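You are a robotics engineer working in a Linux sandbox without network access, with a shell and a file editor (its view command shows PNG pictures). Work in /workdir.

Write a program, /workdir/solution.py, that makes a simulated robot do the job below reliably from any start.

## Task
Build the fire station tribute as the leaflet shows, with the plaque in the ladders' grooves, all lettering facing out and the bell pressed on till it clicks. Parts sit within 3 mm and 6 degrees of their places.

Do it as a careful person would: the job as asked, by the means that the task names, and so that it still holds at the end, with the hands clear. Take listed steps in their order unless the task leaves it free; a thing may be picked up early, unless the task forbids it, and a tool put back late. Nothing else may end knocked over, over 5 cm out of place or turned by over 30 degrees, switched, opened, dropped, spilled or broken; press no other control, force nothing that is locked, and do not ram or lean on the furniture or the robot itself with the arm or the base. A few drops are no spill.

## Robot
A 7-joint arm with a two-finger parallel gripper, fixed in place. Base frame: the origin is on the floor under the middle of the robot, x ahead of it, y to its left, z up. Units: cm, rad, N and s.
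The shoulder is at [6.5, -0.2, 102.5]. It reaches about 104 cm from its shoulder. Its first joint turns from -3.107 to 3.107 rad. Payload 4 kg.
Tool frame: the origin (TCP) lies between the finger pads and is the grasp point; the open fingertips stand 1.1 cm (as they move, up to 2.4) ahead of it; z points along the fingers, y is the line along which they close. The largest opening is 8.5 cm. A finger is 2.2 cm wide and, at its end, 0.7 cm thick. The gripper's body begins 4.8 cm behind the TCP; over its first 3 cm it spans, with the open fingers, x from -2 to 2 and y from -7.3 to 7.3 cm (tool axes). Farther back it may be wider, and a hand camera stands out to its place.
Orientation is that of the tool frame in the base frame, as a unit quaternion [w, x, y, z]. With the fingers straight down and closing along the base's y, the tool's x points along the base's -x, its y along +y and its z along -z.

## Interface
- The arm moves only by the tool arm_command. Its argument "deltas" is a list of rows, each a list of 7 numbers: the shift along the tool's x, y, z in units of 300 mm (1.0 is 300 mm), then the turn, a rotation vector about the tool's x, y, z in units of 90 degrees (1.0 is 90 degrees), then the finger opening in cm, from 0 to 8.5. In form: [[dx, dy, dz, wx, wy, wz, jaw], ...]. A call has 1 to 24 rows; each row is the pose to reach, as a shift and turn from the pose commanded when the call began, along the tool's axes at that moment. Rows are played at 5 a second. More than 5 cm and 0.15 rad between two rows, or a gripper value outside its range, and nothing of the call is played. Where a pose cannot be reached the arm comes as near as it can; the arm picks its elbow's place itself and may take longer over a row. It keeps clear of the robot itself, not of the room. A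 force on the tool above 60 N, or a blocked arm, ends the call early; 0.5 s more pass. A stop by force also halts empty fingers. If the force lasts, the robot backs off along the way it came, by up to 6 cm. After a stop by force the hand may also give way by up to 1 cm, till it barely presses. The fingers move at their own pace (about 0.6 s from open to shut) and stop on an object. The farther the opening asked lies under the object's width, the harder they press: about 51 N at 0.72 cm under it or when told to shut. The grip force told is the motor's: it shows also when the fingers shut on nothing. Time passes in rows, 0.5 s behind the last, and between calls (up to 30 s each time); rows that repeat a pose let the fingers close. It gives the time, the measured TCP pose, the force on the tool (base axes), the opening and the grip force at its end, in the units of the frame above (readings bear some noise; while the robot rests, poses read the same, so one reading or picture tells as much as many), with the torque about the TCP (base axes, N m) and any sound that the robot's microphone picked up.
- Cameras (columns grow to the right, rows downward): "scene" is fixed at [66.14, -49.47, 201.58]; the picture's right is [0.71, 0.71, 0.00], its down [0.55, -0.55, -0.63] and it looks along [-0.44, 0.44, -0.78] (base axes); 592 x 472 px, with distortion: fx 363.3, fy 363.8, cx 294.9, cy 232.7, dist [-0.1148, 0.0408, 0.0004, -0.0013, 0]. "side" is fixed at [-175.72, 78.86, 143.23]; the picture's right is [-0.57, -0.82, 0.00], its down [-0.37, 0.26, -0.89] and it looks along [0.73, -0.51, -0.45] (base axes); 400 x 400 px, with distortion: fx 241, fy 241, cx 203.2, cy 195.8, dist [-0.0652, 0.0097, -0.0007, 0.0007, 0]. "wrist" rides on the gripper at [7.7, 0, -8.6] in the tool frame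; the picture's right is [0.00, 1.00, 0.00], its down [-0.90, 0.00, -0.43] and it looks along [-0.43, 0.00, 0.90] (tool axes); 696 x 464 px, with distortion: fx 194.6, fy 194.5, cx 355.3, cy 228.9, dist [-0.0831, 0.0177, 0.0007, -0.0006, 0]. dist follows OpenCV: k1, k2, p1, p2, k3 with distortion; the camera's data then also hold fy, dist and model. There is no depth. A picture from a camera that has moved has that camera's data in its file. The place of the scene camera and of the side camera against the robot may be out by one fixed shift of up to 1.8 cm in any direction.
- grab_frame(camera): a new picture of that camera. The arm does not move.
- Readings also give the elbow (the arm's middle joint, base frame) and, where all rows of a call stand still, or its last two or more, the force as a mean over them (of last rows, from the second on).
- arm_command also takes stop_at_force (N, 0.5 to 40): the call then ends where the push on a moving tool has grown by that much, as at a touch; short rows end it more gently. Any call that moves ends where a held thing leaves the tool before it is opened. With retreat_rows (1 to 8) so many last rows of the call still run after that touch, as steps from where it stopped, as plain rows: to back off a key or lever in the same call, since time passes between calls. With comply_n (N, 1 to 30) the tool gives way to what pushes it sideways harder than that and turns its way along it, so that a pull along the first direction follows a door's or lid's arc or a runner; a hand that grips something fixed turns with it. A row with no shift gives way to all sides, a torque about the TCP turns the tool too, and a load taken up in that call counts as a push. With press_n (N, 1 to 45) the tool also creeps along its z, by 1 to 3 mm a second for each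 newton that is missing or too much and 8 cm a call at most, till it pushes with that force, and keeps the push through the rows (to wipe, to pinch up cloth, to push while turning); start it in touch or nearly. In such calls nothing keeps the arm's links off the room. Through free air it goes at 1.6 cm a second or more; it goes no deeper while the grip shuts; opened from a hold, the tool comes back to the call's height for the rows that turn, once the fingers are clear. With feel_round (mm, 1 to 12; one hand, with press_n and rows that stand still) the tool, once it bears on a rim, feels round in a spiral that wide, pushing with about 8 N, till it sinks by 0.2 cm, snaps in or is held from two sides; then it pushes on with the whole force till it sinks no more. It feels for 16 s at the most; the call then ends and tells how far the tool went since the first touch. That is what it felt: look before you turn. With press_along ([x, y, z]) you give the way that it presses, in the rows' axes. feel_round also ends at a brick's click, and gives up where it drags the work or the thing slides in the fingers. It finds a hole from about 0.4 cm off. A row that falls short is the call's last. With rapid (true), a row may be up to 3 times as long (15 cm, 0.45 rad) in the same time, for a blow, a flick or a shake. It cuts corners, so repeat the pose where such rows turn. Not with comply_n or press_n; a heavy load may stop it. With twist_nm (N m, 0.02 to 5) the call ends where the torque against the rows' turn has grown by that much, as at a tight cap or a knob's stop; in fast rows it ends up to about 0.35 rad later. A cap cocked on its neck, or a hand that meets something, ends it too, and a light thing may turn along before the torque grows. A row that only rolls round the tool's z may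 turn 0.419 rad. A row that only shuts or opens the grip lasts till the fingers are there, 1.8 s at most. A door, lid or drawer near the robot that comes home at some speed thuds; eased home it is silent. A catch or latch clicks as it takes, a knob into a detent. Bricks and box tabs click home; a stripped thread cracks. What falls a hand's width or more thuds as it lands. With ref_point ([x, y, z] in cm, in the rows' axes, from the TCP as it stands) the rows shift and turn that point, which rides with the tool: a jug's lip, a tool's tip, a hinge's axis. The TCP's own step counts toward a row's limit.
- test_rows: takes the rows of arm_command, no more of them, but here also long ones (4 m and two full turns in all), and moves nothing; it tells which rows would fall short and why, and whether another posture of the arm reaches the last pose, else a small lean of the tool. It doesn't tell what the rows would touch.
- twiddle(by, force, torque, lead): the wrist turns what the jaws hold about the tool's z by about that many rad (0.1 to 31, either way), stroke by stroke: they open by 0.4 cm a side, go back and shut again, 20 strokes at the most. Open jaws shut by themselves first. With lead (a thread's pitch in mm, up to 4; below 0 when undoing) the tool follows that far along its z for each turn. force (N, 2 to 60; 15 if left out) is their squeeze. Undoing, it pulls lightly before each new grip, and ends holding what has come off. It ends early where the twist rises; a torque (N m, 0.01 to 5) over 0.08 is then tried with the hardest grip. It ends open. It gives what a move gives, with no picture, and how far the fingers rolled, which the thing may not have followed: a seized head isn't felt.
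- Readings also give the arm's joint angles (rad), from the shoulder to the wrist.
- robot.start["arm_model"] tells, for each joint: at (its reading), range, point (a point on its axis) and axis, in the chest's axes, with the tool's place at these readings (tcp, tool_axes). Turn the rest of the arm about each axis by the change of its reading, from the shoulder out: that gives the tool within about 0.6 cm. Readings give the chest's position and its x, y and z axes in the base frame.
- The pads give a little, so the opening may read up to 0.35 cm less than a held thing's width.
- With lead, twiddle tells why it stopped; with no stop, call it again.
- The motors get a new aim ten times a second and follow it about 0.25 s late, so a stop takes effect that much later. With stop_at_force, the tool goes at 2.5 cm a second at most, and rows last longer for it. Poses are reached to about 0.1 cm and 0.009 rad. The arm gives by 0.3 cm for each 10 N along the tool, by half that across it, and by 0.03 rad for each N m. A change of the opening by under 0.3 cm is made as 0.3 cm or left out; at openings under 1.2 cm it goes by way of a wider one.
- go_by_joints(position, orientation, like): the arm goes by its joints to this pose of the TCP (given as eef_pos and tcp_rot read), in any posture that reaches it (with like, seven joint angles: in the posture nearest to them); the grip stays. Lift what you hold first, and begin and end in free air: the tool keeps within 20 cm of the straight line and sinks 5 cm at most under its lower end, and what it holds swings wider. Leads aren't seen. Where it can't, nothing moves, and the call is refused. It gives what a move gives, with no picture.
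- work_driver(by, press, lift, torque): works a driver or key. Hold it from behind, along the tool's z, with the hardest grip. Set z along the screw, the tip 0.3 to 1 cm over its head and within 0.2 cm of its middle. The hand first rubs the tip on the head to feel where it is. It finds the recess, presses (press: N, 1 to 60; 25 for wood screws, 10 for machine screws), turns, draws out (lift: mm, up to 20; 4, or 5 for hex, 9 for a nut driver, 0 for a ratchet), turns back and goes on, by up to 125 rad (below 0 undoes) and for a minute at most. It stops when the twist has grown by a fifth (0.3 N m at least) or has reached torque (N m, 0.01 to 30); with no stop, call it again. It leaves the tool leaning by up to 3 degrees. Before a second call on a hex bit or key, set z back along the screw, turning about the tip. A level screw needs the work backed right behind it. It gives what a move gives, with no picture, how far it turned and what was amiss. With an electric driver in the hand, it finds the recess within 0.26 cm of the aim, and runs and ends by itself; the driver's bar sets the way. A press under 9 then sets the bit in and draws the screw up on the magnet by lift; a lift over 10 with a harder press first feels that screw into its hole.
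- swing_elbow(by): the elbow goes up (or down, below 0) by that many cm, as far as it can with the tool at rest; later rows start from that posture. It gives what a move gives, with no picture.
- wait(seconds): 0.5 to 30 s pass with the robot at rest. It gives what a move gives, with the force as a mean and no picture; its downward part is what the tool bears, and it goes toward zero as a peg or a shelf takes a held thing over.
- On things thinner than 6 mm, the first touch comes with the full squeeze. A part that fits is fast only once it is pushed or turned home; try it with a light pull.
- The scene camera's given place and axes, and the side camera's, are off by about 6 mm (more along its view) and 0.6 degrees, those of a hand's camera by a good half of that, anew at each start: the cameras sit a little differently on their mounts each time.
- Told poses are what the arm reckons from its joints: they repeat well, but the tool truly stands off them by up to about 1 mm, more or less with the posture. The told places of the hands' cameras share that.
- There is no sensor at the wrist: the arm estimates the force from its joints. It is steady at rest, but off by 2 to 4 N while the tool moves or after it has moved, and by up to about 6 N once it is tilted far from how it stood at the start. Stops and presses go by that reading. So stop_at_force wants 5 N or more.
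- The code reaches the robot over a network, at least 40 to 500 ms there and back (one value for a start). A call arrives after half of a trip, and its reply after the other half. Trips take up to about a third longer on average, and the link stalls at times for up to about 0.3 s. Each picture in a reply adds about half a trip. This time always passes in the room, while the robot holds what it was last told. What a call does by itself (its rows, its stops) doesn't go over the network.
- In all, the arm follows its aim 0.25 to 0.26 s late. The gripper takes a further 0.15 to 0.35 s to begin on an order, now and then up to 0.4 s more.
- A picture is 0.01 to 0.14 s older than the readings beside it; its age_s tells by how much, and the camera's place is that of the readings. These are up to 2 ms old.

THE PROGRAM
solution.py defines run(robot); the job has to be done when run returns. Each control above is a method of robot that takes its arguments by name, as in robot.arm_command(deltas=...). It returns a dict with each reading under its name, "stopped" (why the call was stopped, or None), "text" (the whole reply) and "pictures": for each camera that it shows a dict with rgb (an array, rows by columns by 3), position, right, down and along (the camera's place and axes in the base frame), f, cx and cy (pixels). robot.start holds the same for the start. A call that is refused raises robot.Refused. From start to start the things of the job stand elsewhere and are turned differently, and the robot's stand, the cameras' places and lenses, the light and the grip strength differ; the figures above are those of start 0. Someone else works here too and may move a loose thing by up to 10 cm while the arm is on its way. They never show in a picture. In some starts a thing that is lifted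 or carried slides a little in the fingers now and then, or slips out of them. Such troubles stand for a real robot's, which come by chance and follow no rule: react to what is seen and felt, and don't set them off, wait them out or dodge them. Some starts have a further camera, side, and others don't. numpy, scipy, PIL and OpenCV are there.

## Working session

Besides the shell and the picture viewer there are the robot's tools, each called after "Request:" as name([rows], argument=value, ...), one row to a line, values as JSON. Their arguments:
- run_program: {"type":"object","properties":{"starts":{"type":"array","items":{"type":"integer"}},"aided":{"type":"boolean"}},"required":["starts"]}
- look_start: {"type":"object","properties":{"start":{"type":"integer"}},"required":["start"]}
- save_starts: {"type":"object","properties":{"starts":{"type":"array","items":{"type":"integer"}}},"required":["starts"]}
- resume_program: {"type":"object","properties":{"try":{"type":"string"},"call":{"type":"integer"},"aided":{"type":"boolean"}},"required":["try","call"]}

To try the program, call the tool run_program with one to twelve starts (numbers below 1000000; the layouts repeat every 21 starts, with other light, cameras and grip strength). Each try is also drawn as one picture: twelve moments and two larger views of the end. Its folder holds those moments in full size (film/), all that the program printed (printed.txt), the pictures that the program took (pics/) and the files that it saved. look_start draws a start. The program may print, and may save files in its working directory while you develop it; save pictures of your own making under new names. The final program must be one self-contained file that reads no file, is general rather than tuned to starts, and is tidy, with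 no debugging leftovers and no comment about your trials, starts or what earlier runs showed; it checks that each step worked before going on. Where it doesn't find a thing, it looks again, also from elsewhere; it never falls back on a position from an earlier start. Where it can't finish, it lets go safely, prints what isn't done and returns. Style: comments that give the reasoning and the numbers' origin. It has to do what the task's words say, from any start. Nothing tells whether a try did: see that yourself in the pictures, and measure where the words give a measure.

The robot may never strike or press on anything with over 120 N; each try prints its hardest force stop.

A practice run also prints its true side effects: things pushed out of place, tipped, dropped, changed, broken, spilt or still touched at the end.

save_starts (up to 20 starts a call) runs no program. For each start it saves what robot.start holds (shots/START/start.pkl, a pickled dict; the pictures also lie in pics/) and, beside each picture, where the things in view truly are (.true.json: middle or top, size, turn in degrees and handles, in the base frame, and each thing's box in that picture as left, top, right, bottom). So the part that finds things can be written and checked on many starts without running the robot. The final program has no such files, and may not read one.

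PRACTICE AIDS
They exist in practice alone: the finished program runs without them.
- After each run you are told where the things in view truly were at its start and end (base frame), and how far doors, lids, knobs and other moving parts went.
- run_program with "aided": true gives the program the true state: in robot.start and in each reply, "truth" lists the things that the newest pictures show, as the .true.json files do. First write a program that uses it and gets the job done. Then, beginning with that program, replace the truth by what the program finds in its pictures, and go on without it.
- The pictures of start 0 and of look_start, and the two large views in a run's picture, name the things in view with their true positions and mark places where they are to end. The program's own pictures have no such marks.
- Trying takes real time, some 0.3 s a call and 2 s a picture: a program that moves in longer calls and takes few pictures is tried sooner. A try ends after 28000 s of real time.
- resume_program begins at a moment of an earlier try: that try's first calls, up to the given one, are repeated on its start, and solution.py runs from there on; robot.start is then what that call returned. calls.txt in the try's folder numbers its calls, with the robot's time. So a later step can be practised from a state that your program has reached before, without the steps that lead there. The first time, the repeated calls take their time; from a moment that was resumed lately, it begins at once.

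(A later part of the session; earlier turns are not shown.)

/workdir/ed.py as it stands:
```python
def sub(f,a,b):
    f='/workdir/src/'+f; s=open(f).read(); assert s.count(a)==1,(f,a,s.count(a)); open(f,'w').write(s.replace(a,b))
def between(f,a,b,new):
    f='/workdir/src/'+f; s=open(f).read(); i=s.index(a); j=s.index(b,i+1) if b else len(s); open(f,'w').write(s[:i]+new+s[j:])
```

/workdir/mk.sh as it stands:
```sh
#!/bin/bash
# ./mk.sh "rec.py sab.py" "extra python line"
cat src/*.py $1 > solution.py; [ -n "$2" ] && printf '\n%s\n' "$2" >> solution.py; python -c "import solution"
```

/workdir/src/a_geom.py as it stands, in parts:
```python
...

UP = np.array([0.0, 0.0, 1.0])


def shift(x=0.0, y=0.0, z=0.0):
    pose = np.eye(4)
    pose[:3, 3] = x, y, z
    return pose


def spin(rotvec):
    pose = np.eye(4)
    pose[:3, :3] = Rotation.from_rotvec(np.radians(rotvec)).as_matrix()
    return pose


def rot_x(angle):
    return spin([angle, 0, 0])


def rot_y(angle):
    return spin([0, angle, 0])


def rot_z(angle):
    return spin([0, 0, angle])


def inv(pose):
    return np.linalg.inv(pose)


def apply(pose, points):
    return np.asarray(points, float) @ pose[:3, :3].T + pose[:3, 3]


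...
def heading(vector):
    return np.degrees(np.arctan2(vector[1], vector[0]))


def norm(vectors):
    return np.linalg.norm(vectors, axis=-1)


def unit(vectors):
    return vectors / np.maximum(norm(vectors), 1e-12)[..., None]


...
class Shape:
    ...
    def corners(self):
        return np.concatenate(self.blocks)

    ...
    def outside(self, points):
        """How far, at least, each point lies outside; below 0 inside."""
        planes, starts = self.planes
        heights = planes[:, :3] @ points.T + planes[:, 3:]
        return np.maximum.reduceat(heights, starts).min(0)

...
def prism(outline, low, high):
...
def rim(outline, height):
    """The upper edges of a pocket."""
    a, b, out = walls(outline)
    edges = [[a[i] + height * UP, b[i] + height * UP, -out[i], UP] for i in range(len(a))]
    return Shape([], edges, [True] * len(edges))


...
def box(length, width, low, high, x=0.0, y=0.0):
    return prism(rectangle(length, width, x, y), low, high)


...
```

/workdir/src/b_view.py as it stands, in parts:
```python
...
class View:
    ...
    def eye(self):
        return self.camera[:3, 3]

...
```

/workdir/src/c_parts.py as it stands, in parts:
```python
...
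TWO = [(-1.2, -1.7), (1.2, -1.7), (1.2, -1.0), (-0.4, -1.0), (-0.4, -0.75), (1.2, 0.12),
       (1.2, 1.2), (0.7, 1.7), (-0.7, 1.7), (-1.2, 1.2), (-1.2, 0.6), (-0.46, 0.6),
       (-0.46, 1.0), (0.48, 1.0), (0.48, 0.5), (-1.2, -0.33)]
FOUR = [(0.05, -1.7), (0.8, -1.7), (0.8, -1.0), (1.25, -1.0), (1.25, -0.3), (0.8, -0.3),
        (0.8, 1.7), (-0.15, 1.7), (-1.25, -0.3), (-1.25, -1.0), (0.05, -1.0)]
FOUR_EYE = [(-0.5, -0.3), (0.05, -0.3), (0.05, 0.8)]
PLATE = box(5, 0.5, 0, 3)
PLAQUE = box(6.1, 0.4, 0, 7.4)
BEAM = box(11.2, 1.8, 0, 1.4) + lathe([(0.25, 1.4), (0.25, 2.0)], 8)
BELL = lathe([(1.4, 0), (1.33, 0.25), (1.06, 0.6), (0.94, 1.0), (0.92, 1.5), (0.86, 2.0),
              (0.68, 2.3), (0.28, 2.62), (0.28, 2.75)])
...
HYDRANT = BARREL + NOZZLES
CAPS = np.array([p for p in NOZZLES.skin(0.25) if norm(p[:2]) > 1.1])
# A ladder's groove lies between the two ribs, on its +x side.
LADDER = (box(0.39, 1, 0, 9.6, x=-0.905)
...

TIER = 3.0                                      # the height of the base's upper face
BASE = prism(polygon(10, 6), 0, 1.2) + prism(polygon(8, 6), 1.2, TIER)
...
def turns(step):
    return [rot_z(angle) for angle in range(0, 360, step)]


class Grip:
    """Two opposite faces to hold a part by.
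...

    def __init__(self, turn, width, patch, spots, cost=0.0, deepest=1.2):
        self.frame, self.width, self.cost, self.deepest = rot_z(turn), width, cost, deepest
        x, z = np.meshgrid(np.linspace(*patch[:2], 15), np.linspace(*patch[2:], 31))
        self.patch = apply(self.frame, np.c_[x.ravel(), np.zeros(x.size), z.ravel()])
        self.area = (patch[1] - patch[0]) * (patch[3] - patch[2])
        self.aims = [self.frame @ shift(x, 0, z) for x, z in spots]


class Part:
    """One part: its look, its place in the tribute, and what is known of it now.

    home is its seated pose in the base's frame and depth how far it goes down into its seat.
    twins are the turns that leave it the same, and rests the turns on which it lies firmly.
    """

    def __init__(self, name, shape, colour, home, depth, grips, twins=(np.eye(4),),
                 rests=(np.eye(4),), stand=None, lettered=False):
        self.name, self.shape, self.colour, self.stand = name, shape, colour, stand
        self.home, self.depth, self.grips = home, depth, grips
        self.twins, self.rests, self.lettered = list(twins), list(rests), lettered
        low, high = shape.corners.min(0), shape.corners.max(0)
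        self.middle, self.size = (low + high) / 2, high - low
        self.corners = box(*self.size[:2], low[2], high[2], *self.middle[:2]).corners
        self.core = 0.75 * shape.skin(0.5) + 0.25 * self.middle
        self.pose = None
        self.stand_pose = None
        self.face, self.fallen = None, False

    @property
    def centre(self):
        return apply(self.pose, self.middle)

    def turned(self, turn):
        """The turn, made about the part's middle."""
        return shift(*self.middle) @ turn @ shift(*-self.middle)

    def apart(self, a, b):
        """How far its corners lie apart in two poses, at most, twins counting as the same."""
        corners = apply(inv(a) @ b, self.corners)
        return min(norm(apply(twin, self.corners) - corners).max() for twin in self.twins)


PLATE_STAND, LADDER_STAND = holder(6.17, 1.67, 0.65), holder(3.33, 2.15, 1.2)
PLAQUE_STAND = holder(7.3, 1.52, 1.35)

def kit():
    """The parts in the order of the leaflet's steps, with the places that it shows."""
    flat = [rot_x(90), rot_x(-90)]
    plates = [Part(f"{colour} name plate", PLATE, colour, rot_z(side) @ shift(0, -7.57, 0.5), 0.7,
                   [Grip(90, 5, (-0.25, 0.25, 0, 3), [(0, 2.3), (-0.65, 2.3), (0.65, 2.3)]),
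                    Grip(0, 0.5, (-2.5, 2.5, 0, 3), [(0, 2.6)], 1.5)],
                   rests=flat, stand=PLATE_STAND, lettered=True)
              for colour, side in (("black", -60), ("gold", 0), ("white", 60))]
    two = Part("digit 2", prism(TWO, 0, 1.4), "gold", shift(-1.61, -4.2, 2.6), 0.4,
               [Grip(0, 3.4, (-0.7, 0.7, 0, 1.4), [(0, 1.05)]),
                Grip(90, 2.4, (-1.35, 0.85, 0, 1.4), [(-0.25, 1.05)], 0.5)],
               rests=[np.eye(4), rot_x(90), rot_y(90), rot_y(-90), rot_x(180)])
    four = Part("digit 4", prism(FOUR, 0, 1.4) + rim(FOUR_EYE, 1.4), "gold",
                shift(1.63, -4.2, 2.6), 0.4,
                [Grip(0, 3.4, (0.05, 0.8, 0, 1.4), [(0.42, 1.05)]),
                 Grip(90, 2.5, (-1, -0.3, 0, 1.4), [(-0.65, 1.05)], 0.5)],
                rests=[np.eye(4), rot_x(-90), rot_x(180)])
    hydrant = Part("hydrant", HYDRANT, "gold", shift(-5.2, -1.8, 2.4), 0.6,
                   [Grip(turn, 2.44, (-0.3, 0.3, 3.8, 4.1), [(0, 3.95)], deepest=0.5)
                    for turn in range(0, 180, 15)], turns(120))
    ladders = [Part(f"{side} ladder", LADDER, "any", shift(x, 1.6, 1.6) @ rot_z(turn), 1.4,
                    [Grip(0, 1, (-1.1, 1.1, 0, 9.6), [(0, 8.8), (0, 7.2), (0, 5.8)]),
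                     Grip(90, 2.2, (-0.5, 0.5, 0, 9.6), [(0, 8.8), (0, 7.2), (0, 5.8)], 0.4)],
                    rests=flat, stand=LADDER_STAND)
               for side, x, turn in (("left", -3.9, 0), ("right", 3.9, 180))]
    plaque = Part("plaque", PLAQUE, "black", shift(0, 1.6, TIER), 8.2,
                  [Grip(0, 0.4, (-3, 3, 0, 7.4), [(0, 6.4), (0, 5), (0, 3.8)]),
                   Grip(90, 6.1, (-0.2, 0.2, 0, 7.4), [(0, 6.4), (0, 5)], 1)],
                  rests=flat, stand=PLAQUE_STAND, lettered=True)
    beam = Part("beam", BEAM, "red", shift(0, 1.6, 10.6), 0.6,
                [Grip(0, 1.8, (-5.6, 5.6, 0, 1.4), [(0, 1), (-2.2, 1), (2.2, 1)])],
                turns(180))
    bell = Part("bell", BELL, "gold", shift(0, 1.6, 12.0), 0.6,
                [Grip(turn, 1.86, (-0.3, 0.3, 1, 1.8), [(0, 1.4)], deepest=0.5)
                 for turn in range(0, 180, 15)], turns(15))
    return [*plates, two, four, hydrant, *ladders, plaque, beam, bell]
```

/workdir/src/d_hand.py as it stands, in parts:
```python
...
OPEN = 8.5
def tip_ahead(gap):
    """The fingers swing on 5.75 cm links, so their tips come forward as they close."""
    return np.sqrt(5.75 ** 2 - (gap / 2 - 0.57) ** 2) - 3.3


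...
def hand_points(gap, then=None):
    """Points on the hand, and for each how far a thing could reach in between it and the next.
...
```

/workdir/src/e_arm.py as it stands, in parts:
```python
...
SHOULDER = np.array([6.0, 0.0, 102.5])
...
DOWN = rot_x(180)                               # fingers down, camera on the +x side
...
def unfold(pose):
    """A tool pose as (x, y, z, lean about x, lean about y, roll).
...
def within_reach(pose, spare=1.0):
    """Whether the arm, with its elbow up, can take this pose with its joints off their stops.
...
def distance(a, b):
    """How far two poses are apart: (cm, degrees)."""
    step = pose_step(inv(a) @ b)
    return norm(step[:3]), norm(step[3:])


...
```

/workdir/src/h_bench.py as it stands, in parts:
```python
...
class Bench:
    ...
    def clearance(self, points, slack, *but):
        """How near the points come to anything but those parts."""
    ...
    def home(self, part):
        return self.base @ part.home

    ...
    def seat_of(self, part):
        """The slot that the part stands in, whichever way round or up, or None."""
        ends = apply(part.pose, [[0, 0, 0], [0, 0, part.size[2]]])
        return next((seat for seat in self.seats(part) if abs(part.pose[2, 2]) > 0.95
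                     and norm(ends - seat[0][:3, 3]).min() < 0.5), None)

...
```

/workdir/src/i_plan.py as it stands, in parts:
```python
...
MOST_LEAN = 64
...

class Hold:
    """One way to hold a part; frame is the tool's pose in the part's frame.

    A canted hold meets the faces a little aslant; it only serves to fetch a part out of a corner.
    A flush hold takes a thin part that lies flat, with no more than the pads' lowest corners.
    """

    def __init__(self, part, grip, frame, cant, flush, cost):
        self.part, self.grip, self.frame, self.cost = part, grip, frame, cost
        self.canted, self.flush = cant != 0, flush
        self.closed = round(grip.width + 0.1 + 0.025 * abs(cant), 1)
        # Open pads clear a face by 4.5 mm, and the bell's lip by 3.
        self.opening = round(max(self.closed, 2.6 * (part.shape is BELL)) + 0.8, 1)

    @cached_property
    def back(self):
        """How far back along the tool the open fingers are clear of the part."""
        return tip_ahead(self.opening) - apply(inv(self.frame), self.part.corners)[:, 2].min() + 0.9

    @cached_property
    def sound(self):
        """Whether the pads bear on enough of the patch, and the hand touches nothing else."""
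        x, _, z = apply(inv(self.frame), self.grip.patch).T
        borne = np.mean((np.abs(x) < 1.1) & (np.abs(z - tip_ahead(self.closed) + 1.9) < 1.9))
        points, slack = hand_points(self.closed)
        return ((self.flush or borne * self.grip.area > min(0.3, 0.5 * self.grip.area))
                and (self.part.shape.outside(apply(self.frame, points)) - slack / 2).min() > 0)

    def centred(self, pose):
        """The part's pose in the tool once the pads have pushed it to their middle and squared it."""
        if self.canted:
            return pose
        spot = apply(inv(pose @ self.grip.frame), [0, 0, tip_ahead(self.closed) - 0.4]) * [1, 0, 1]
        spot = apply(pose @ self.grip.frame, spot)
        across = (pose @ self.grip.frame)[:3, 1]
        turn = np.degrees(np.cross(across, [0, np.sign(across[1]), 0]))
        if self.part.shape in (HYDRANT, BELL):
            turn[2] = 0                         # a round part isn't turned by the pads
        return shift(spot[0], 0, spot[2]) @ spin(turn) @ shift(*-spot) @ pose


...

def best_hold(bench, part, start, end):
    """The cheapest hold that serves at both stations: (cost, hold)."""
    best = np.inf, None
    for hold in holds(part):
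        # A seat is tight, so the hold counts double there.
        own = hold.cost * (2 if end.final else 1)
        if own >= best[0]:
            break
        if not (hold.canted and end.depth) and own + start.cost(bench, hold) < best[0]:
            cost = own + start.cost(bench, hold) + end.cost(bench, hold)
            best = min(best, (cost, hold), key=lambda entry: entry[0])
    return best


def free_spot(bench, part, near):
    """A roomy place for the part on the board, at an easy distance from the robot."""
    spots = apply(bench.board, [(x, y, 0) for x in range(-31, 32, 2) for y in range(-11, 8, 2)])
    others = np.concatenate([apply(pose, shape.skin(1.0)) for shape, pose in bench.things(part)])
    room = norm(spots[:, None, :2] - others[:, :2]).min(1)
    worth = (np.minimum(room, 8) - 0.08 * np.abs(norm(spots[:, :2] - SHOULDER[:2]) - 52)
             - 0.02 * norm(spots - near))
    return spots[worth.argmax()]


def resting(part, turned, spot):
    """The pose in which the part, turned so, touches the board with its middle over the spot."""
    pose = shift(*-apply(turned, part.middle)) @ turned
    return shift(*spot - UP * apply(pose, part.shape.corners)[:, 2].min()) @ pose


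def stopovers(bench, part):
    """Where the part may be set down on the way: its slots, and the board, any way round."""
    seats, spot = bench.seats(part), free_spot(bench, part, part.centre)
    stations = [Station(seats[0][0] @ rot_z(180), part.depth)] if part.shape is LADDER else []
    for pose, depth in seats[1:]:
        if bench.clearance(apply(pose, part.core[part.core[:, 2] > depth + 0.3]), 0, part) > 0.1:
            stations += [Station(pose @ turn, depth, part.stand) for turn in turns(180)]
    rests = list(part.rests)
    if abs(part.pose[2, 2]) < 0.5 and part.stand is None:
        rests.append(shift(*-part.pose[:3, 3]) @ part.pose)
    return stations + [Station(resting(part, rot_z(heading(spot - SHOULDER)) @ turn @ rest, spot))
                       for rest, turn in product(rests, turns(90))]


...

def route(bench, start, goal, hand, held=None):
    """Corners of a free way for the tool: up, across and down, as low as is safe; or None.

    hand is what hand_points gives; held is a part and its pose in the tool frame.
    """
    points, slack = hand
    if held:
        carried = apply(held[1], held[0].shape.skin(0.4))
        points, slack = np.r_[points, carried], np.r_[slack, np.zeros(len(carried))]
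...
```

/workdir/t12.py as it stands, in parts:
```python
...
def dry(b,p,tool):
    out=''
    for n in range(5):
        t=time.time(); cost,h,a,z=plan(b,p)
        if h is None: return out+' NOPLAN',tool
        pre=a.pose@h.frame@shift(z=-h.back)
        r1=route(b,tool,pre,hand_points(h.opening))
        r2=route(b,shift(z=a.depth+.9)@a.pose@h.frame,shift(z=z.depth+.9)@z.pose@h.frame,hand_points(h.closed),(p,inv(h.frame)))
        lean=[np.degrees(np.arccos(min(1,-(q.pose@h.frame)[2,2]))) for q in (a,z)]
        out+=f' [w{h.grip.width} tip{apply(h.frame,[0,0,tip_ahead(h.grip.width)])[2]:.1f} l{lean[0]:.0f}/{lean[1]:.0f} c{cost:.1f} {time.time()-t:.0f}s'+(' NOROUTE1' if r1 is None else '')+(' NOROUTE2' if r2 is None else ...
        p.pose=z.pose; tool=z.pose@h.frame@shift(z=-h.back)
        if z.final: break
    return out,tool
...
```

```bash
cd /workdir; cp -r src src_021; cat > q.py <<'E'
from ed import *
# ---- parts
between('c_parts.py',"# A ladder's groove lies","TIER = 3.0",'''# A ladder is a solid foot, two rails and seven rungs; the rail on its +x side has the groove.
GROOVED = [(0.4, -0.5), (1.1, -0.5), (1.1, -0.3), (0.76, -0.3), (0.76, 0.3), (1.1, 0.3),
           (1.1, 0.5), (0.4, 0.5)]
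LADDER = sum((box(1.11, 0.3, z - 0.12, z + 0.12, x=-0.155) for z in np.arange(2.4, 8.5)),
             box(2.2, 1, 0, 1.4) + box(0.39, 1, 1.4, 9.6, x=-0.905) + prism(GROOVED, 1.4, 9.6))

''')
between('c_parts.py','''    def __init__(self, turn, width''','''        x, z = np.meshgrid''','''    def __init__(self, frame, width, patch, spots, cost=0.0, deepest=1.2):
        self.frame, self.width, self.cost, self.deepest = frame, width, cost, deepest
''')
between('c_parts.py','class Part:','''    @property
    def centre''','''class Part:
    """One part: its look, its place in the tribute, and what is known of it now.

    home is its seated pose in the base's frame and depth how far it goes down into its seat.
    twins are the turns that leave it the same, and rests the turns on which it lies firmly.
    Let go on the board with a lean of up to slant degrees, it falls upright by itself.
    """

    def __init__(self, name, shape, colour, home, depth, grips, twins=(SAME,), rests=(SAME,),
                 slant=0, stand=None, lettered=False):
        self.name, self.shape, self.colour, self.stand = name, shape, colour, stand
        self.home, self.depth, self.grips, self.slant = home, depth, grips, slant
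        self.twins, self.rests, self.lettered = list(twins), list(rests), lettered
        low, high = shape.corners.min(0), shape.corners.max(0)
        self.middle, self.size = (low + high) / 2, high - low
        self.corners = box(*self.size[:2], low[2], high[2], *self.middle[:2]).corners
        self.core = 0.75 * shape.skin(0.5) + 0.25 * self.middle
        self.pose = self.stand_pose = None
        self.last = None                        # its pose before it went missing
        self.face = None                        # its lettering, as first seen
        self.fallen = False                     # whether it may be upside down unnoticed
        self.confirmed = False                  # whether it has been seen in its place
        self.shunned = []                       # the tool poses of failed picks

    def lose(self):
        self.last, self.pose, self.confirmed = self.pose, None, False

''')
between('c_parts.py','def kit():',None,'''def kit():
    """The parts in the order of the leaflet's steps, with the places that it shows.

    The last spots and grips of a part are only needed after a fall.
    """
    across, flatwise, flat = rot_z(90), shift(z=0.7) @ rot_x(90), [rot_x(90), rot_x(-90)]
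    # The upper tier is 4 mm behind a plate's slot, so the pads hold it by their very edges.
    by_ends = Grip(across, 5, (-0.25, 0.25, 0, 3),
                   [(0, 2.3), (-0.85, 2.3), (0.85, 2.3), (0, 1.5), (0, 0.7)])
    plates = [Part(f"{colour} name plate", PLATE, colour, rot_z(side) @ shift(0, -7.57, 0.5), 0.7,
                   [by_ends, Grip(SAME, 0.5, (-2.5, 2.5, 0, 3), [(0, 2.6)], 1.5)],
                   rests=[SAME, *flat], stand=PLATE_STAND, lettered=True)
              for colour, side in (("black", -60), ("gold", 0), ("white", 60))]
    by_faces = Grip(flatwise, 1.4, (-1.1, 1.1, -1.6, 1.6), [(0, 0)], 0.5)
    sides = [SAME, *flat, rot_y(90), rot_y(-90), rot_x(180)]
    two = Part("digit 2", prism(TWO, 0, 1.4), "gold", shift(-1.61, -4.2, 2.6), 0.4,
               [Grip(SAME, 3.4, (-0.7, 0.7, 0, 1.4), [(0, 1.05), (0, 0.35)]),
                Grip(across, 2.4, (-1.35, 0.85, 0, 1.4), [(-0.25, 1.05), (-0.25, 0.35)], 0.5),
                by_faces], rests=sides, slant=45)
    four = Part("digit 4", prism(FOUR, 0, 1.4) + rim(FOUR_EYE, 1.4), "gold",
                shift(1.63, -4.2, 2.6), 0.4,
                [Grip(SAME, 3.4, (0.05, 0.8, 0, 1.4), [(0.42, 1.05), (0.42, 0.35)]),
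                 Grip(across, 2.5, (-1, -0.3, 0, 1.4), [(-0.65, 1.05), (-0.65, 0.35)], 0.5),
                 by_faces], rests=sides, slant=45)
    hydrant = Part("hydrant", HYDRANT, "gold", shift(-5.2, -1.8, 2.4), 0.6,
                   [Grip(rot_z(turn), 2.44, (-0.3, 0.3, 3.8, 4.1), [(0, 3.95)], deepest=0.5)
                    for turn in range(0, 180, 15)], turns(120), slant=12)
    ladders = [Part(f"{side} ladder", LADDER, "any", shift(x, 1.6, 1.6) @ rot_z(turn), 1.4,
                    [Grip(SAME, 1, (-1.1, 1.1, 0, 9.6), [(0, 8.8), (0, 7.2), (0, 5.8), (0, 0.8)]),
                     Grip(across, 2.2, (-0.5, 0.5, 0, 9.6),
                          [(0, 8.8), (0, 7.2), (0, 5.8), (0, 0.8)], 0.4)],
                    rests=[SAME, *flat], stand=LADDER_STAND)
               for side, x, turn in (("left", -3.9, 0), ("right", 3.9, 180))]
    plaque = Part("plaque", PLAQUE, "black", shift(0, 1.6, TIER), 8.2,
                  [Grip(SAME, 0.4, (-3, 3, 0, 7.4), [(0, 6.4), (0, 5), (0, 3.8)]),
                   Grip(across, 6.1, (-0.2, 0.2, 0, 7.4), [(0, 6.4), (0, 5), (0, 2.4), (0, 1)], 1)],
                  rests=flat, stand=PLAQUE_STAND, lettered=True)
    beam = Part("beam", BEAM, "red", shift(0, 1.6, 10.6), 0.6,
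                [Grip(SAME, 1.8, (-5.6, 5.6, 0, 1.4), [(0, 1), (-2.2, 1), (2.2, 1)]),
                 Grip(flatwise, 1.4, (-5.6, 5.6, -0.9, 0.9), [(-2.2, 0), (2.2, 0)], 0.5)],
                turns(180), [SAME, *flat], slant=45)
    bell = Part("bell", BELL, "gold", shift(0, 1.6, 12.0), 0.6,
                [Grip(rot_z(turn), 1.86, (-0.3, 0.3, 1, 1.8), [(0, 1.4)], deepest=0.5)
                 for turn in range(0, 180, 15)], turns(15), slant=30)
    return [*plates, two, four, hydrant, *ladders, plaque, beam, bell]
''')
sub('a_geom.py','UP = np.array([0.0, 0.0, 1.0])\n','UP = np.array([0.0, 0.0, 1.0])\nSAME = np.eye(4)\n')
# ---- planner
between('i_plan.py','class Hold:','def best_hold','''class Hold:
    """One way to hold a part; frame is the tool's pose in the part's frame.

    Without a grip, the pads meet the part wherever it is widest, and it may turn between them.
    A flush hold takes a thin part that lies flat, with no more than the pads' lowest corners.
    """

    def __init__(self, part, frame, width, cost, grip=None, flush=False):
        self.part, self.frame, self.width, self.cost = part, frame, width, cost
        self.grip, self.flush = grip, flush
        self.closed = round(width + 0.1, 1)
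        # Open pads clear a face by 4.5 mm, and the bell's lip by 3.
        self.opening = round(max(self.closed, 2.6 * (part.shape is BELL)) + 0.8, 1)

    @cached_property
    def back(self):
        """How far back along the tool the open fingers are clear of the part."""
        return tip_ahead(self.opening) - apply(inv(self.frame), self.part.corners)[:, 2].min() + 0.9

    @cached_property
    def sound(self):
        """Whether the pads bear on enough of the patch, and the hand touches nothing else."""
        if self.grip and not self.flush:
            x, _, z = apply(inv(self.frame), self.grip.patch).T
            borne = np.mean((np.abs(x) < 1.1) & (np.abs(z - tip_ahead(self.closed) + 1.9) < 1.9))
            if borne < min(0.3 / self.grip.area, 0.5):
                return False
        points, slack = hand_points(self.closed)
        return (self.part.shape.outside(apply(self.frame, points)) - slack / 2).min() > 0

    def centred(self, pose):
        """The part's pose in the tool once the pads have centred and squared it."""
        if self.grip is None:
            return pose
        faces = pose @ self.grip.frame
        spot = apply(faces, apply(inv(faces), [0, 0, tip_ahead(self.closed) - 0.4]) * [1, 0, 1])
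        turn = np.degrees(np.cross(faces[:3, 1], [0, np.sign(faces[1, 1]), 0]))
        if self.part.shape in (HYDRANT, BELL):
            turn[2] = 0                         # a round part isn't turned by the pads
        return shift(spot[0], 0, spot[2]) @ spin(turn) @ shift(*-spot) @ pose


@lru_cache(None)
def holds(part):
    """The ways to hold the part, cheapest first: straight from above, deep, by the first grip."""
    found = []
    for grip, lean, flip in product(part.grips, (-8, 8, *range(-180, 180, 15)), (0, 180)):
        turn, tip = rot_y(lean) @ DOWN @ rot_z(flip), tip_ahead(grip.width)
        sideways, _, ahead = (grip.frame @ turn)[1, :3].round(3)
        for rank, aim in enumerate(grip.aims):
            cost = grip.cost + 0.035 * min(abs(lean), 90) + 0.1 * rank
            found += [Hold(part, aim @ turn @ shift(z=past - tip), grip.width,
                           cost - (0.3 if past > 0 else 1.5) * past, grip)
                      for past in np.arange(grip.deepest, -0.9, -0.25)]
            if part.size[1] < 0.6 and abs(ahead) > 0.45 and abs(aim[1, 3]) < 0.01:
                # The pads' lowest corners stop 0.7 mm short of the face on which the part lies.
                corner = shift(y=np.sign(ahead) * (part.size[1] / 2 - 0.07)) @ aim @ turn
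                found.append(Hold(part, corner @ shift(-1.1 * np.sign(sideways * ahead), 0, -tip),
                                  grip.width, cost - 0.2, grip, flush=True))
    return sorted(found, key=lambda hold: hold.cost)


def pinches(part):
    """Holds from above for the part just as it lies, by any two opposite spots; the best first."""
    skin, found = apply(part.pose, part.shape.skin(0.15)), []
    for yaw, lean in product(range(0, 180, 10), (0, -20, 20)):
        tool = shift(*part.centre) @ rot_z(yaw) @ rot_y(lean) @ DOWN
        local = apply(inv(tool), skin)
        for x in np.arange(local[:, 0].min(), local[:, 0].max() + 0.3, 0.6):
            strip = local[np.abs(local[:, 0] - x) < 1.1]
            for depth in np.arange(0.3, 3, 0.15):
                tip = strip[:, 2].min() + depth
                # What the last 1.5 mm of the pads would meet doesn't count as held.
                inside, borne = strip[strip[:, 2] < tip], strip[strip[:, 2] < tip - 0.15]
                low, high = inside[:, 1].min(), inside[:, 1].max()
                left, right = borne[borne[:, 1] < low + 0.08], borne[borne[:, 1] > high - 0.08]
                if not (len(left) and len(right) and 0.3 < high - low < OPEN - 1):
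                    continue
                # The line between the two spots must lie well inside the pads' cone of friction.
                skew = norm((left.mean(0) - right.mean(0))[[0, 2]]) / (high - low)
                if skew < 0.45:
                    frame = tool @ shift(x, (low + high) / 2, tip - tip_ahead(high - low))
                    cost = (3 * skew + 0.02 * abs(lean) + 0.15 * abs(x) - 0.8 * min(depth, 1)
                            + 2 / np.sqrt(min(len(left), len(right))))
                    found += [Hold(part, inv(part.pose) @ frame @ flip, high - low, cost)
                              for flip in turns(180)]
    return sorted(found, key=lambda hold: hold.cost)


class Station:
    """A pose in which the part can be let go, and how deep it sits there.

    A part that is let go aslant goes on to another station by itself.
    """

    def __init__(self, pose, depth=0.0, stand=None, final=False, toll=0.0, then=None, shunned=()):
        self.pose, self.depth, self.stand, self.final = pose, depth, stand, final
        self.toll, self.then, self.shunned = toll, then or self, shunned
        self.tried = {}

    def room(self, bench, hold):
        """How far the hand stays from everything else when it holds the part here, or -1."""
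        tool = self.pose @ hold.frame
        if -tool[2, 2] < np.cos(np.radians(MOST_LEAN)):
            return -1
        before, above = tool @ shift(z=-hold.back), shift(z=self.depth + 0.9) @ tool
        if not (hold.sound and all(map(within_reach, (tool, before, above)))):
            return -1
        least = np.inf
        for pose, gap in ((tool, hold.closed), (tool, hold.opening), (before, hold.opening)):
            points, slack = hand_points(gap)
            least = min(least, bench.clearance(apply(pose, points), slack, hold.part))
            if least < 0.12:
                return -1
        return least

    def cost(self, bench, hold):
        """What the hold costs here: tight places, a lean, a wound wrist and past failures count."""
        if hold not in self.tried:
            room, tool = self.room(bench, hold), self.pose @ hold.frame
            self.tried[hold] = np.inf if room < 0 else (
                0.3 * max(0, 0.4 - room) + 1 + tool[2, 2] + 0.1 * (unfold(tool)[5] / 150) ** 2
                + 0.2 * (not within_reach(tool, 3))
                + 0.6 * sum(np.less(distance(tool, old), (1.2, 12)).all() for old in self.shunned))
        return self.tried[hold]


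''')
between('i_plan.py','def best_hold','def free_spot','''def best_hold(bench, options, start, end, limit=np.inf):
    """The cheapest of the holds that serves at both stations, if under the limit: (cost, hold)."""
    best = limit, None
    for hold in options:
        # A seat is tight, so the hold counts double there.
        own = hold.cost * (2 if end.final else 1) + end.toll
        if own >= best[0]:
            break
        if own + start.cost(bench, hold) < best[0]:
            cost = own + start.cost(bench, hold) + end.cost(bench, hold)
            best = min(best, (cost, hold), key=lambda entry: entry[0])
    return best


''')
between('i_plan.py','def stopovers','def route','''def on_board(part, rest, spot, step=90):
    """The poses in which the part touches the board at the spot, turned so but for its heading."""
    level = rot_z(heading(spot - SHOULDER) - heading(rest[:3, int(abs(rest[2, 0]) > 0.7)]))
    return [resting(part, turn @ level @ rest, spot) for turn in turns(step)]


def stopovers(bench, part):
    """Where the part may be set down on the way: its slots, and the board, any way round."""
    seats, spot = bench.seats(part), free_spot(bench, part, part.centre)
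    stations = [Station(seats[0][0] @ rot_z(180), part.depth)] if part.shape is LADDER else []
    for pose, depth in seats[1:]:
        if bench.clearance(apply(pose, part.core[part.core[:, 2] > depth + 0.3]), 0, part) > 0.1:
            stations += [Station(pose @ turn, depth, part.stand) for turn in turns(180)]
    rests = list(part.rests)
    if part.slant and part.pose[2, 2] < 0.5:
        rests.append(part.pose)
    for rest in rests:
        # A part that needs a stand topples at a touch on the bare board.
        toll = 1.5 * (part.stand is not None and rest is SAME)
        stations += [Station(pose, toll=toll) for pose in on_board(part, rest, spot)]
        if part.slant and abs(rest[2, 2]) < 0.8:
            aslant = spin(part.slant * unit(np.cross(rest[2, :3], UP)))
            stations += [Station(pose, toll=0.5, then=Station(resting(part, pose @ inv(aslant), spot)))
                         for pose in on_board(part, aslant, spot)]
    return stations


def first_leg(bench, part, start):
    """The first leg of the cheapest way to the part's place: (hold, station), or None.

    Setting the part down costs 2.5, as much as a hold that leans by 35 degrees at the seat.
    """
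    twins = part.twins if len(part.twins) < 4 else turns(90)
    goals = [Station(bench.home(part) @ twin, part.depth, final=True) for twin in twins]
    # A part that lies askew is known less well, so it is first set down and looked at again.
    askew = not start.depth and np.abs(part.pose[2, :3]).max() < 0.99
    least, best, layer, stations = np.inf, None, [(0.0, start, None)], None
    for leg in range(4):
        for (spent, here, first), goal in product(layer, goals if leg or not askew else []):
            cost, hold = best_hold(bench, holds(part), here, goal, least - spent)
            if hold:
                least, best = spent + cost, first or (hold, goal)
        layer = [entry for entry in layer if entry[0] + 2.5 < least]
        if not layer or leg == 3:
            break
        stations, reached = stations or stopovers(bench, part), []
        for there in stations:
            way = least, None, None
            for spent, here, first in layer:
                cost, hold = best_hold(bench, holds(part), here, there, way[0] - spent - 2.5)
                if hold:
                    way = spent + cost + 2.5, there.then, first or (hold, there)
            reached.append(way)
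        layer = sorted((way for way in reached if way[1]), key=lambda way: way[0])
    return best


def plan(bench, part):
    """The next pick: (hold, from, to), or None.

    A part that no proper hold fits where it lies, or that they keep failing on, is pinched and
    fetched into the open.
    """
    seat = bench.seat_of(part)
    start = Station(part.pose, seat[1] if seat else 0.0, shunned=part.shunned)
    leg = first_leg(bench, part, start)
    if leg is None or (len(part.shunned) % 4 == 3 and not seat):
        options, least = pinches(part), np.inf
        for pose in on_board(part, part.pose, free_spot(bench, part, part.centre)):
            cost, hold = best_hold(bench, options, start, Station(pose), least)
            if hold:
                least, leg = cost, (hold, Station(pose))
    return leg and (leg[0], start, leg[1])


''')
sub('i_plan.py','''    pose = shift(*-apply(turned, part.middle)) @ turned
''','''    pose = shift(*-apply(turned, part.middle)) @ turned
''')
s=open('t12.py').read()
s=s.replace("cost,h,a,z=plan(b,p)\n        if h is None: return out+' NOPLAN',tool","pl=plan(b,p)\n        if pl is None: return out+' NOPLAN',tool\n        h,a,z=pl")
s=s.replace("w{h.grip.width} tip{apply(h.frame,[0,0,tip_ahead(h.grip.width)])[2]:.1f}","{'w' if h.grip else 'P'}{h.width:.1f} t{apply(h.frame,[0,0,tip_ahead(h.width)])[2]:.1f}").replace(" c{cost:.1f} "," {'S' if z.depth else 'T' if z.then is not z else 'b'} ").replace("p.pose=z.pose;","p.pose=z.then.pose;")
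open('t12.py','w').write(s)
E
python q.py; ./mk.sh ""; time python t13.py 0 0 black two digit hydrant left plaque beam bell
```

```text
black name p [0. 1. 0.] 6.00  [w5.0 t1.3 l30/60 b 6s] [w5.0 t1.6 l0/0 S 0s]
black name p [0. 0. 1.] 0.17  [w5.0 t1.6 l0/0 S 0s]
black name p [-0.  0. -1.] 0.17  [w5.0 t2.0 l30/60 b 7s] [w5.0 t1.5 l45/45 b 4s] [w5.0 t1.7 l60/30 S 0s]
black name p [-0. -1.  0.] 6.00  [w5.0 t1.7 l60/30 S 0s]
digit 2 [1. 0. 0.] 0.58  [w3.4 t0.8 l30/15 T 7s] [w3.4 t0.6 l0/0 S 0s]
digit 2 [0. 1. 0.] 0.41  [w2.4 t0.7 l60/30 b 3s] [w3.4 t0.6 l0/0 S 0s]
digit 2 [0. 0. 1.] 1.71  [w3.4 t0.6 l0/0 S 0s]
digit 2 [-0.  0. -1.] 1.71  [w3.4 t1.0 l0/0 b 16s] [w3.4 t0.3 l60/30 b 13s] [w3.4 t1.1 l60/30 S 0s]
digit 2 [-0. -1.  0.] 0.41  [w1.4 t0.7 l0/45 T 18s] [w3.4 t0.6 l0/0 S 0s]
digit 2 [-1.  0.  0.] 0.58  [w3.4 t0.7 l45/0 T 4s] [w3.4 t0.6 l0/0 S 0s]
digit 4 [ 0.88 -0.48 -0.  ] 0.74  [w1.4 t0.7 l1/45 T 12s] [w3.4 t0.6 l0/0 S 0s]
digit 4 [ 0.47  0.88 -0.  ] 0.43  [w1.4 t0.7 l2/45 T 11s] [w3.4 t0.6 l0/0 S 0s]
digit 4 [0. 0. 1.] 1.36  [w3.4 t0.6 l0/0 S 0s]
digit 4 [-0.  0. -1.] 1.36  [w3.4 t1.0 l0/0 b 21s] [w3.4 t0.7 l30/60 b 14s] [w3.4 t0.4 l45/0 T 10s] [w3.4 t0.6 l0/0 S 0s]
digit 4 [-0. -1.  0.] 0.09  [w1.4 t0.7 l8/46 T 12s] [w3.4 t0.6 l0/0 S 0s]
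digit 4 [-0.98 -0.22  0.  ] 0.49  [w1.4 t0.7 l2/45 T 14s] [w3.4 t0.6 l0/0 S 0s]
hydrant [-0.83  0.56 -0.03] 0.20  [w2.4 t3.8 l47/45 b 2s] [w2.4 t3.5 l0/0 S 0s]
hydrant [ 0.83  0.56 -0.03] 0.20  [w2.4 t3.8 l17/17 b 1s] [w2.4 t3.8 l47/45 b 1s] [w2.4 t3.5 l0/0 S 0s]
hydrant [-0.  0. -1.] 0.07  [P2.6 t1.0 l0/0 b 2s] [P2.6 t1.1 l0/0 b 1s] [P2.6 t1.1 l0/0 b 1s] [P2.6 t1.1 l0/0 b 1s] [P2.6 t1.1 l0/0 b 1s]
hydrant [-0.16 -0.99 -0.02] 0.16  [w2.4 t4.0 l9/9 b 1s] [w2.4 t3.8 l33/60 b 1s] [w2.4 t3.5 l0/0 S 0s]
left ladder [1. 0. 0.] 0.45  [w1.0 t8.7 l45/45 S 1s]
left ladder [0. 1. 0.] 2.20  [w2.2 t7.6 l45/45 S 6s] [w1.0 t7.6 l0/0 S 0s]
left ladder [-0. -1.  0.] 2.20  [w2.2 t9.0 l30/60 S 2s] [w1.0 t7.6 l0/0 S 0s]
left ladder [-1.  0.  0.] 0.45  [w1.0 t8.8 l60/30 S 1s]
plaque [0. 1. 0.] 15.25  [w6.1 t5.4 l30/30 b 5s] [w6.1 t5.4 l30/60 S 6s] [w0.4 t5.2 l0/0 S 1s]
plaque [-0. -1.  0.] 15.25  [w6.1 t5.4 l30/30 b 5s] [w6.1 t5.4 l30/60 S 6s] [w0.4 t5.2 l0/0 S 0s]
beam [-0. -1.  0.] 0.44  [w1.4 t0.7 l0/45 T 11s] [w1.8 t0.3 l0/0 S 0s]
beam [-0.   -0.68 -0.74] 0.43  [P6.0 t2.2 l0/0 b 2s] [P2.2 t1.0 l0/0 b 1s] [w1.4 t0.7 l47/45 T 7s] [w1.8 t0.3 l0/0 S 0s]
beam [-0.  0. -1.] 0.23  [P1.9 t1.5 l0/0 b 8s] [P1.8 t1.5 l0/0 b 10s] [P1.8 t1.5 l0/0 b 10s] [P1.8 t1.5 l0/0 b 10s] [P1.8 t1.5 l0/0 b 10s]
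beam [1. 0. 0.] 0.07  [w1.8 t-0.0 l60/30 S 1s]
bell [ 0.8   0.54 -0.26] 0.19  [P2.7 t1.1 l0/0 b 1s] [P2.7 t1.1 l0/0 b 1s] [P2.7 t1.1 l0/0 b 1s] [P2.7 t1.1 l0/0 b 1s] [P2.7 t1.1 l0/0 b 1s]
bell [-0.8  -0.54 -0.26] 0.19  [P2.7 t1.0 l0/0 b 1s] [P2.7 t1.0 l0/0 b 1s] [P2.7 t1.0 l0/0 b 1s] [P2.7 t1.0 l0/0 b 1s] [P2.7 t1.0 l0/0 b 1s]
bell [ 0.8  -0.54 -0.26] 0.19  [P2.7 t1.0 l0/0 b 1s] [P2.7 t1.0 l0/0 b 1s] [P2.7 t1.0 l0/0 b 1s] [P2.7 t1.0 l0/0 b 1s] [P2.7 t1.0 l0/0 b 1s]
bell [-0.95 -0.19 -0.26] 0.19  [P2.7 t0.8 l0/0 b 1s] [P2.7 t1.0 l0/0 b 1s] [P2.7 t1.0 l0/0 b 1s] [P2.7 t1.0 l0/0 b 1s] [P2.7 t1.0 l0/0 b 1s]
real	5m7.887s
user	5m18.091s
sys	0m0.732s
```

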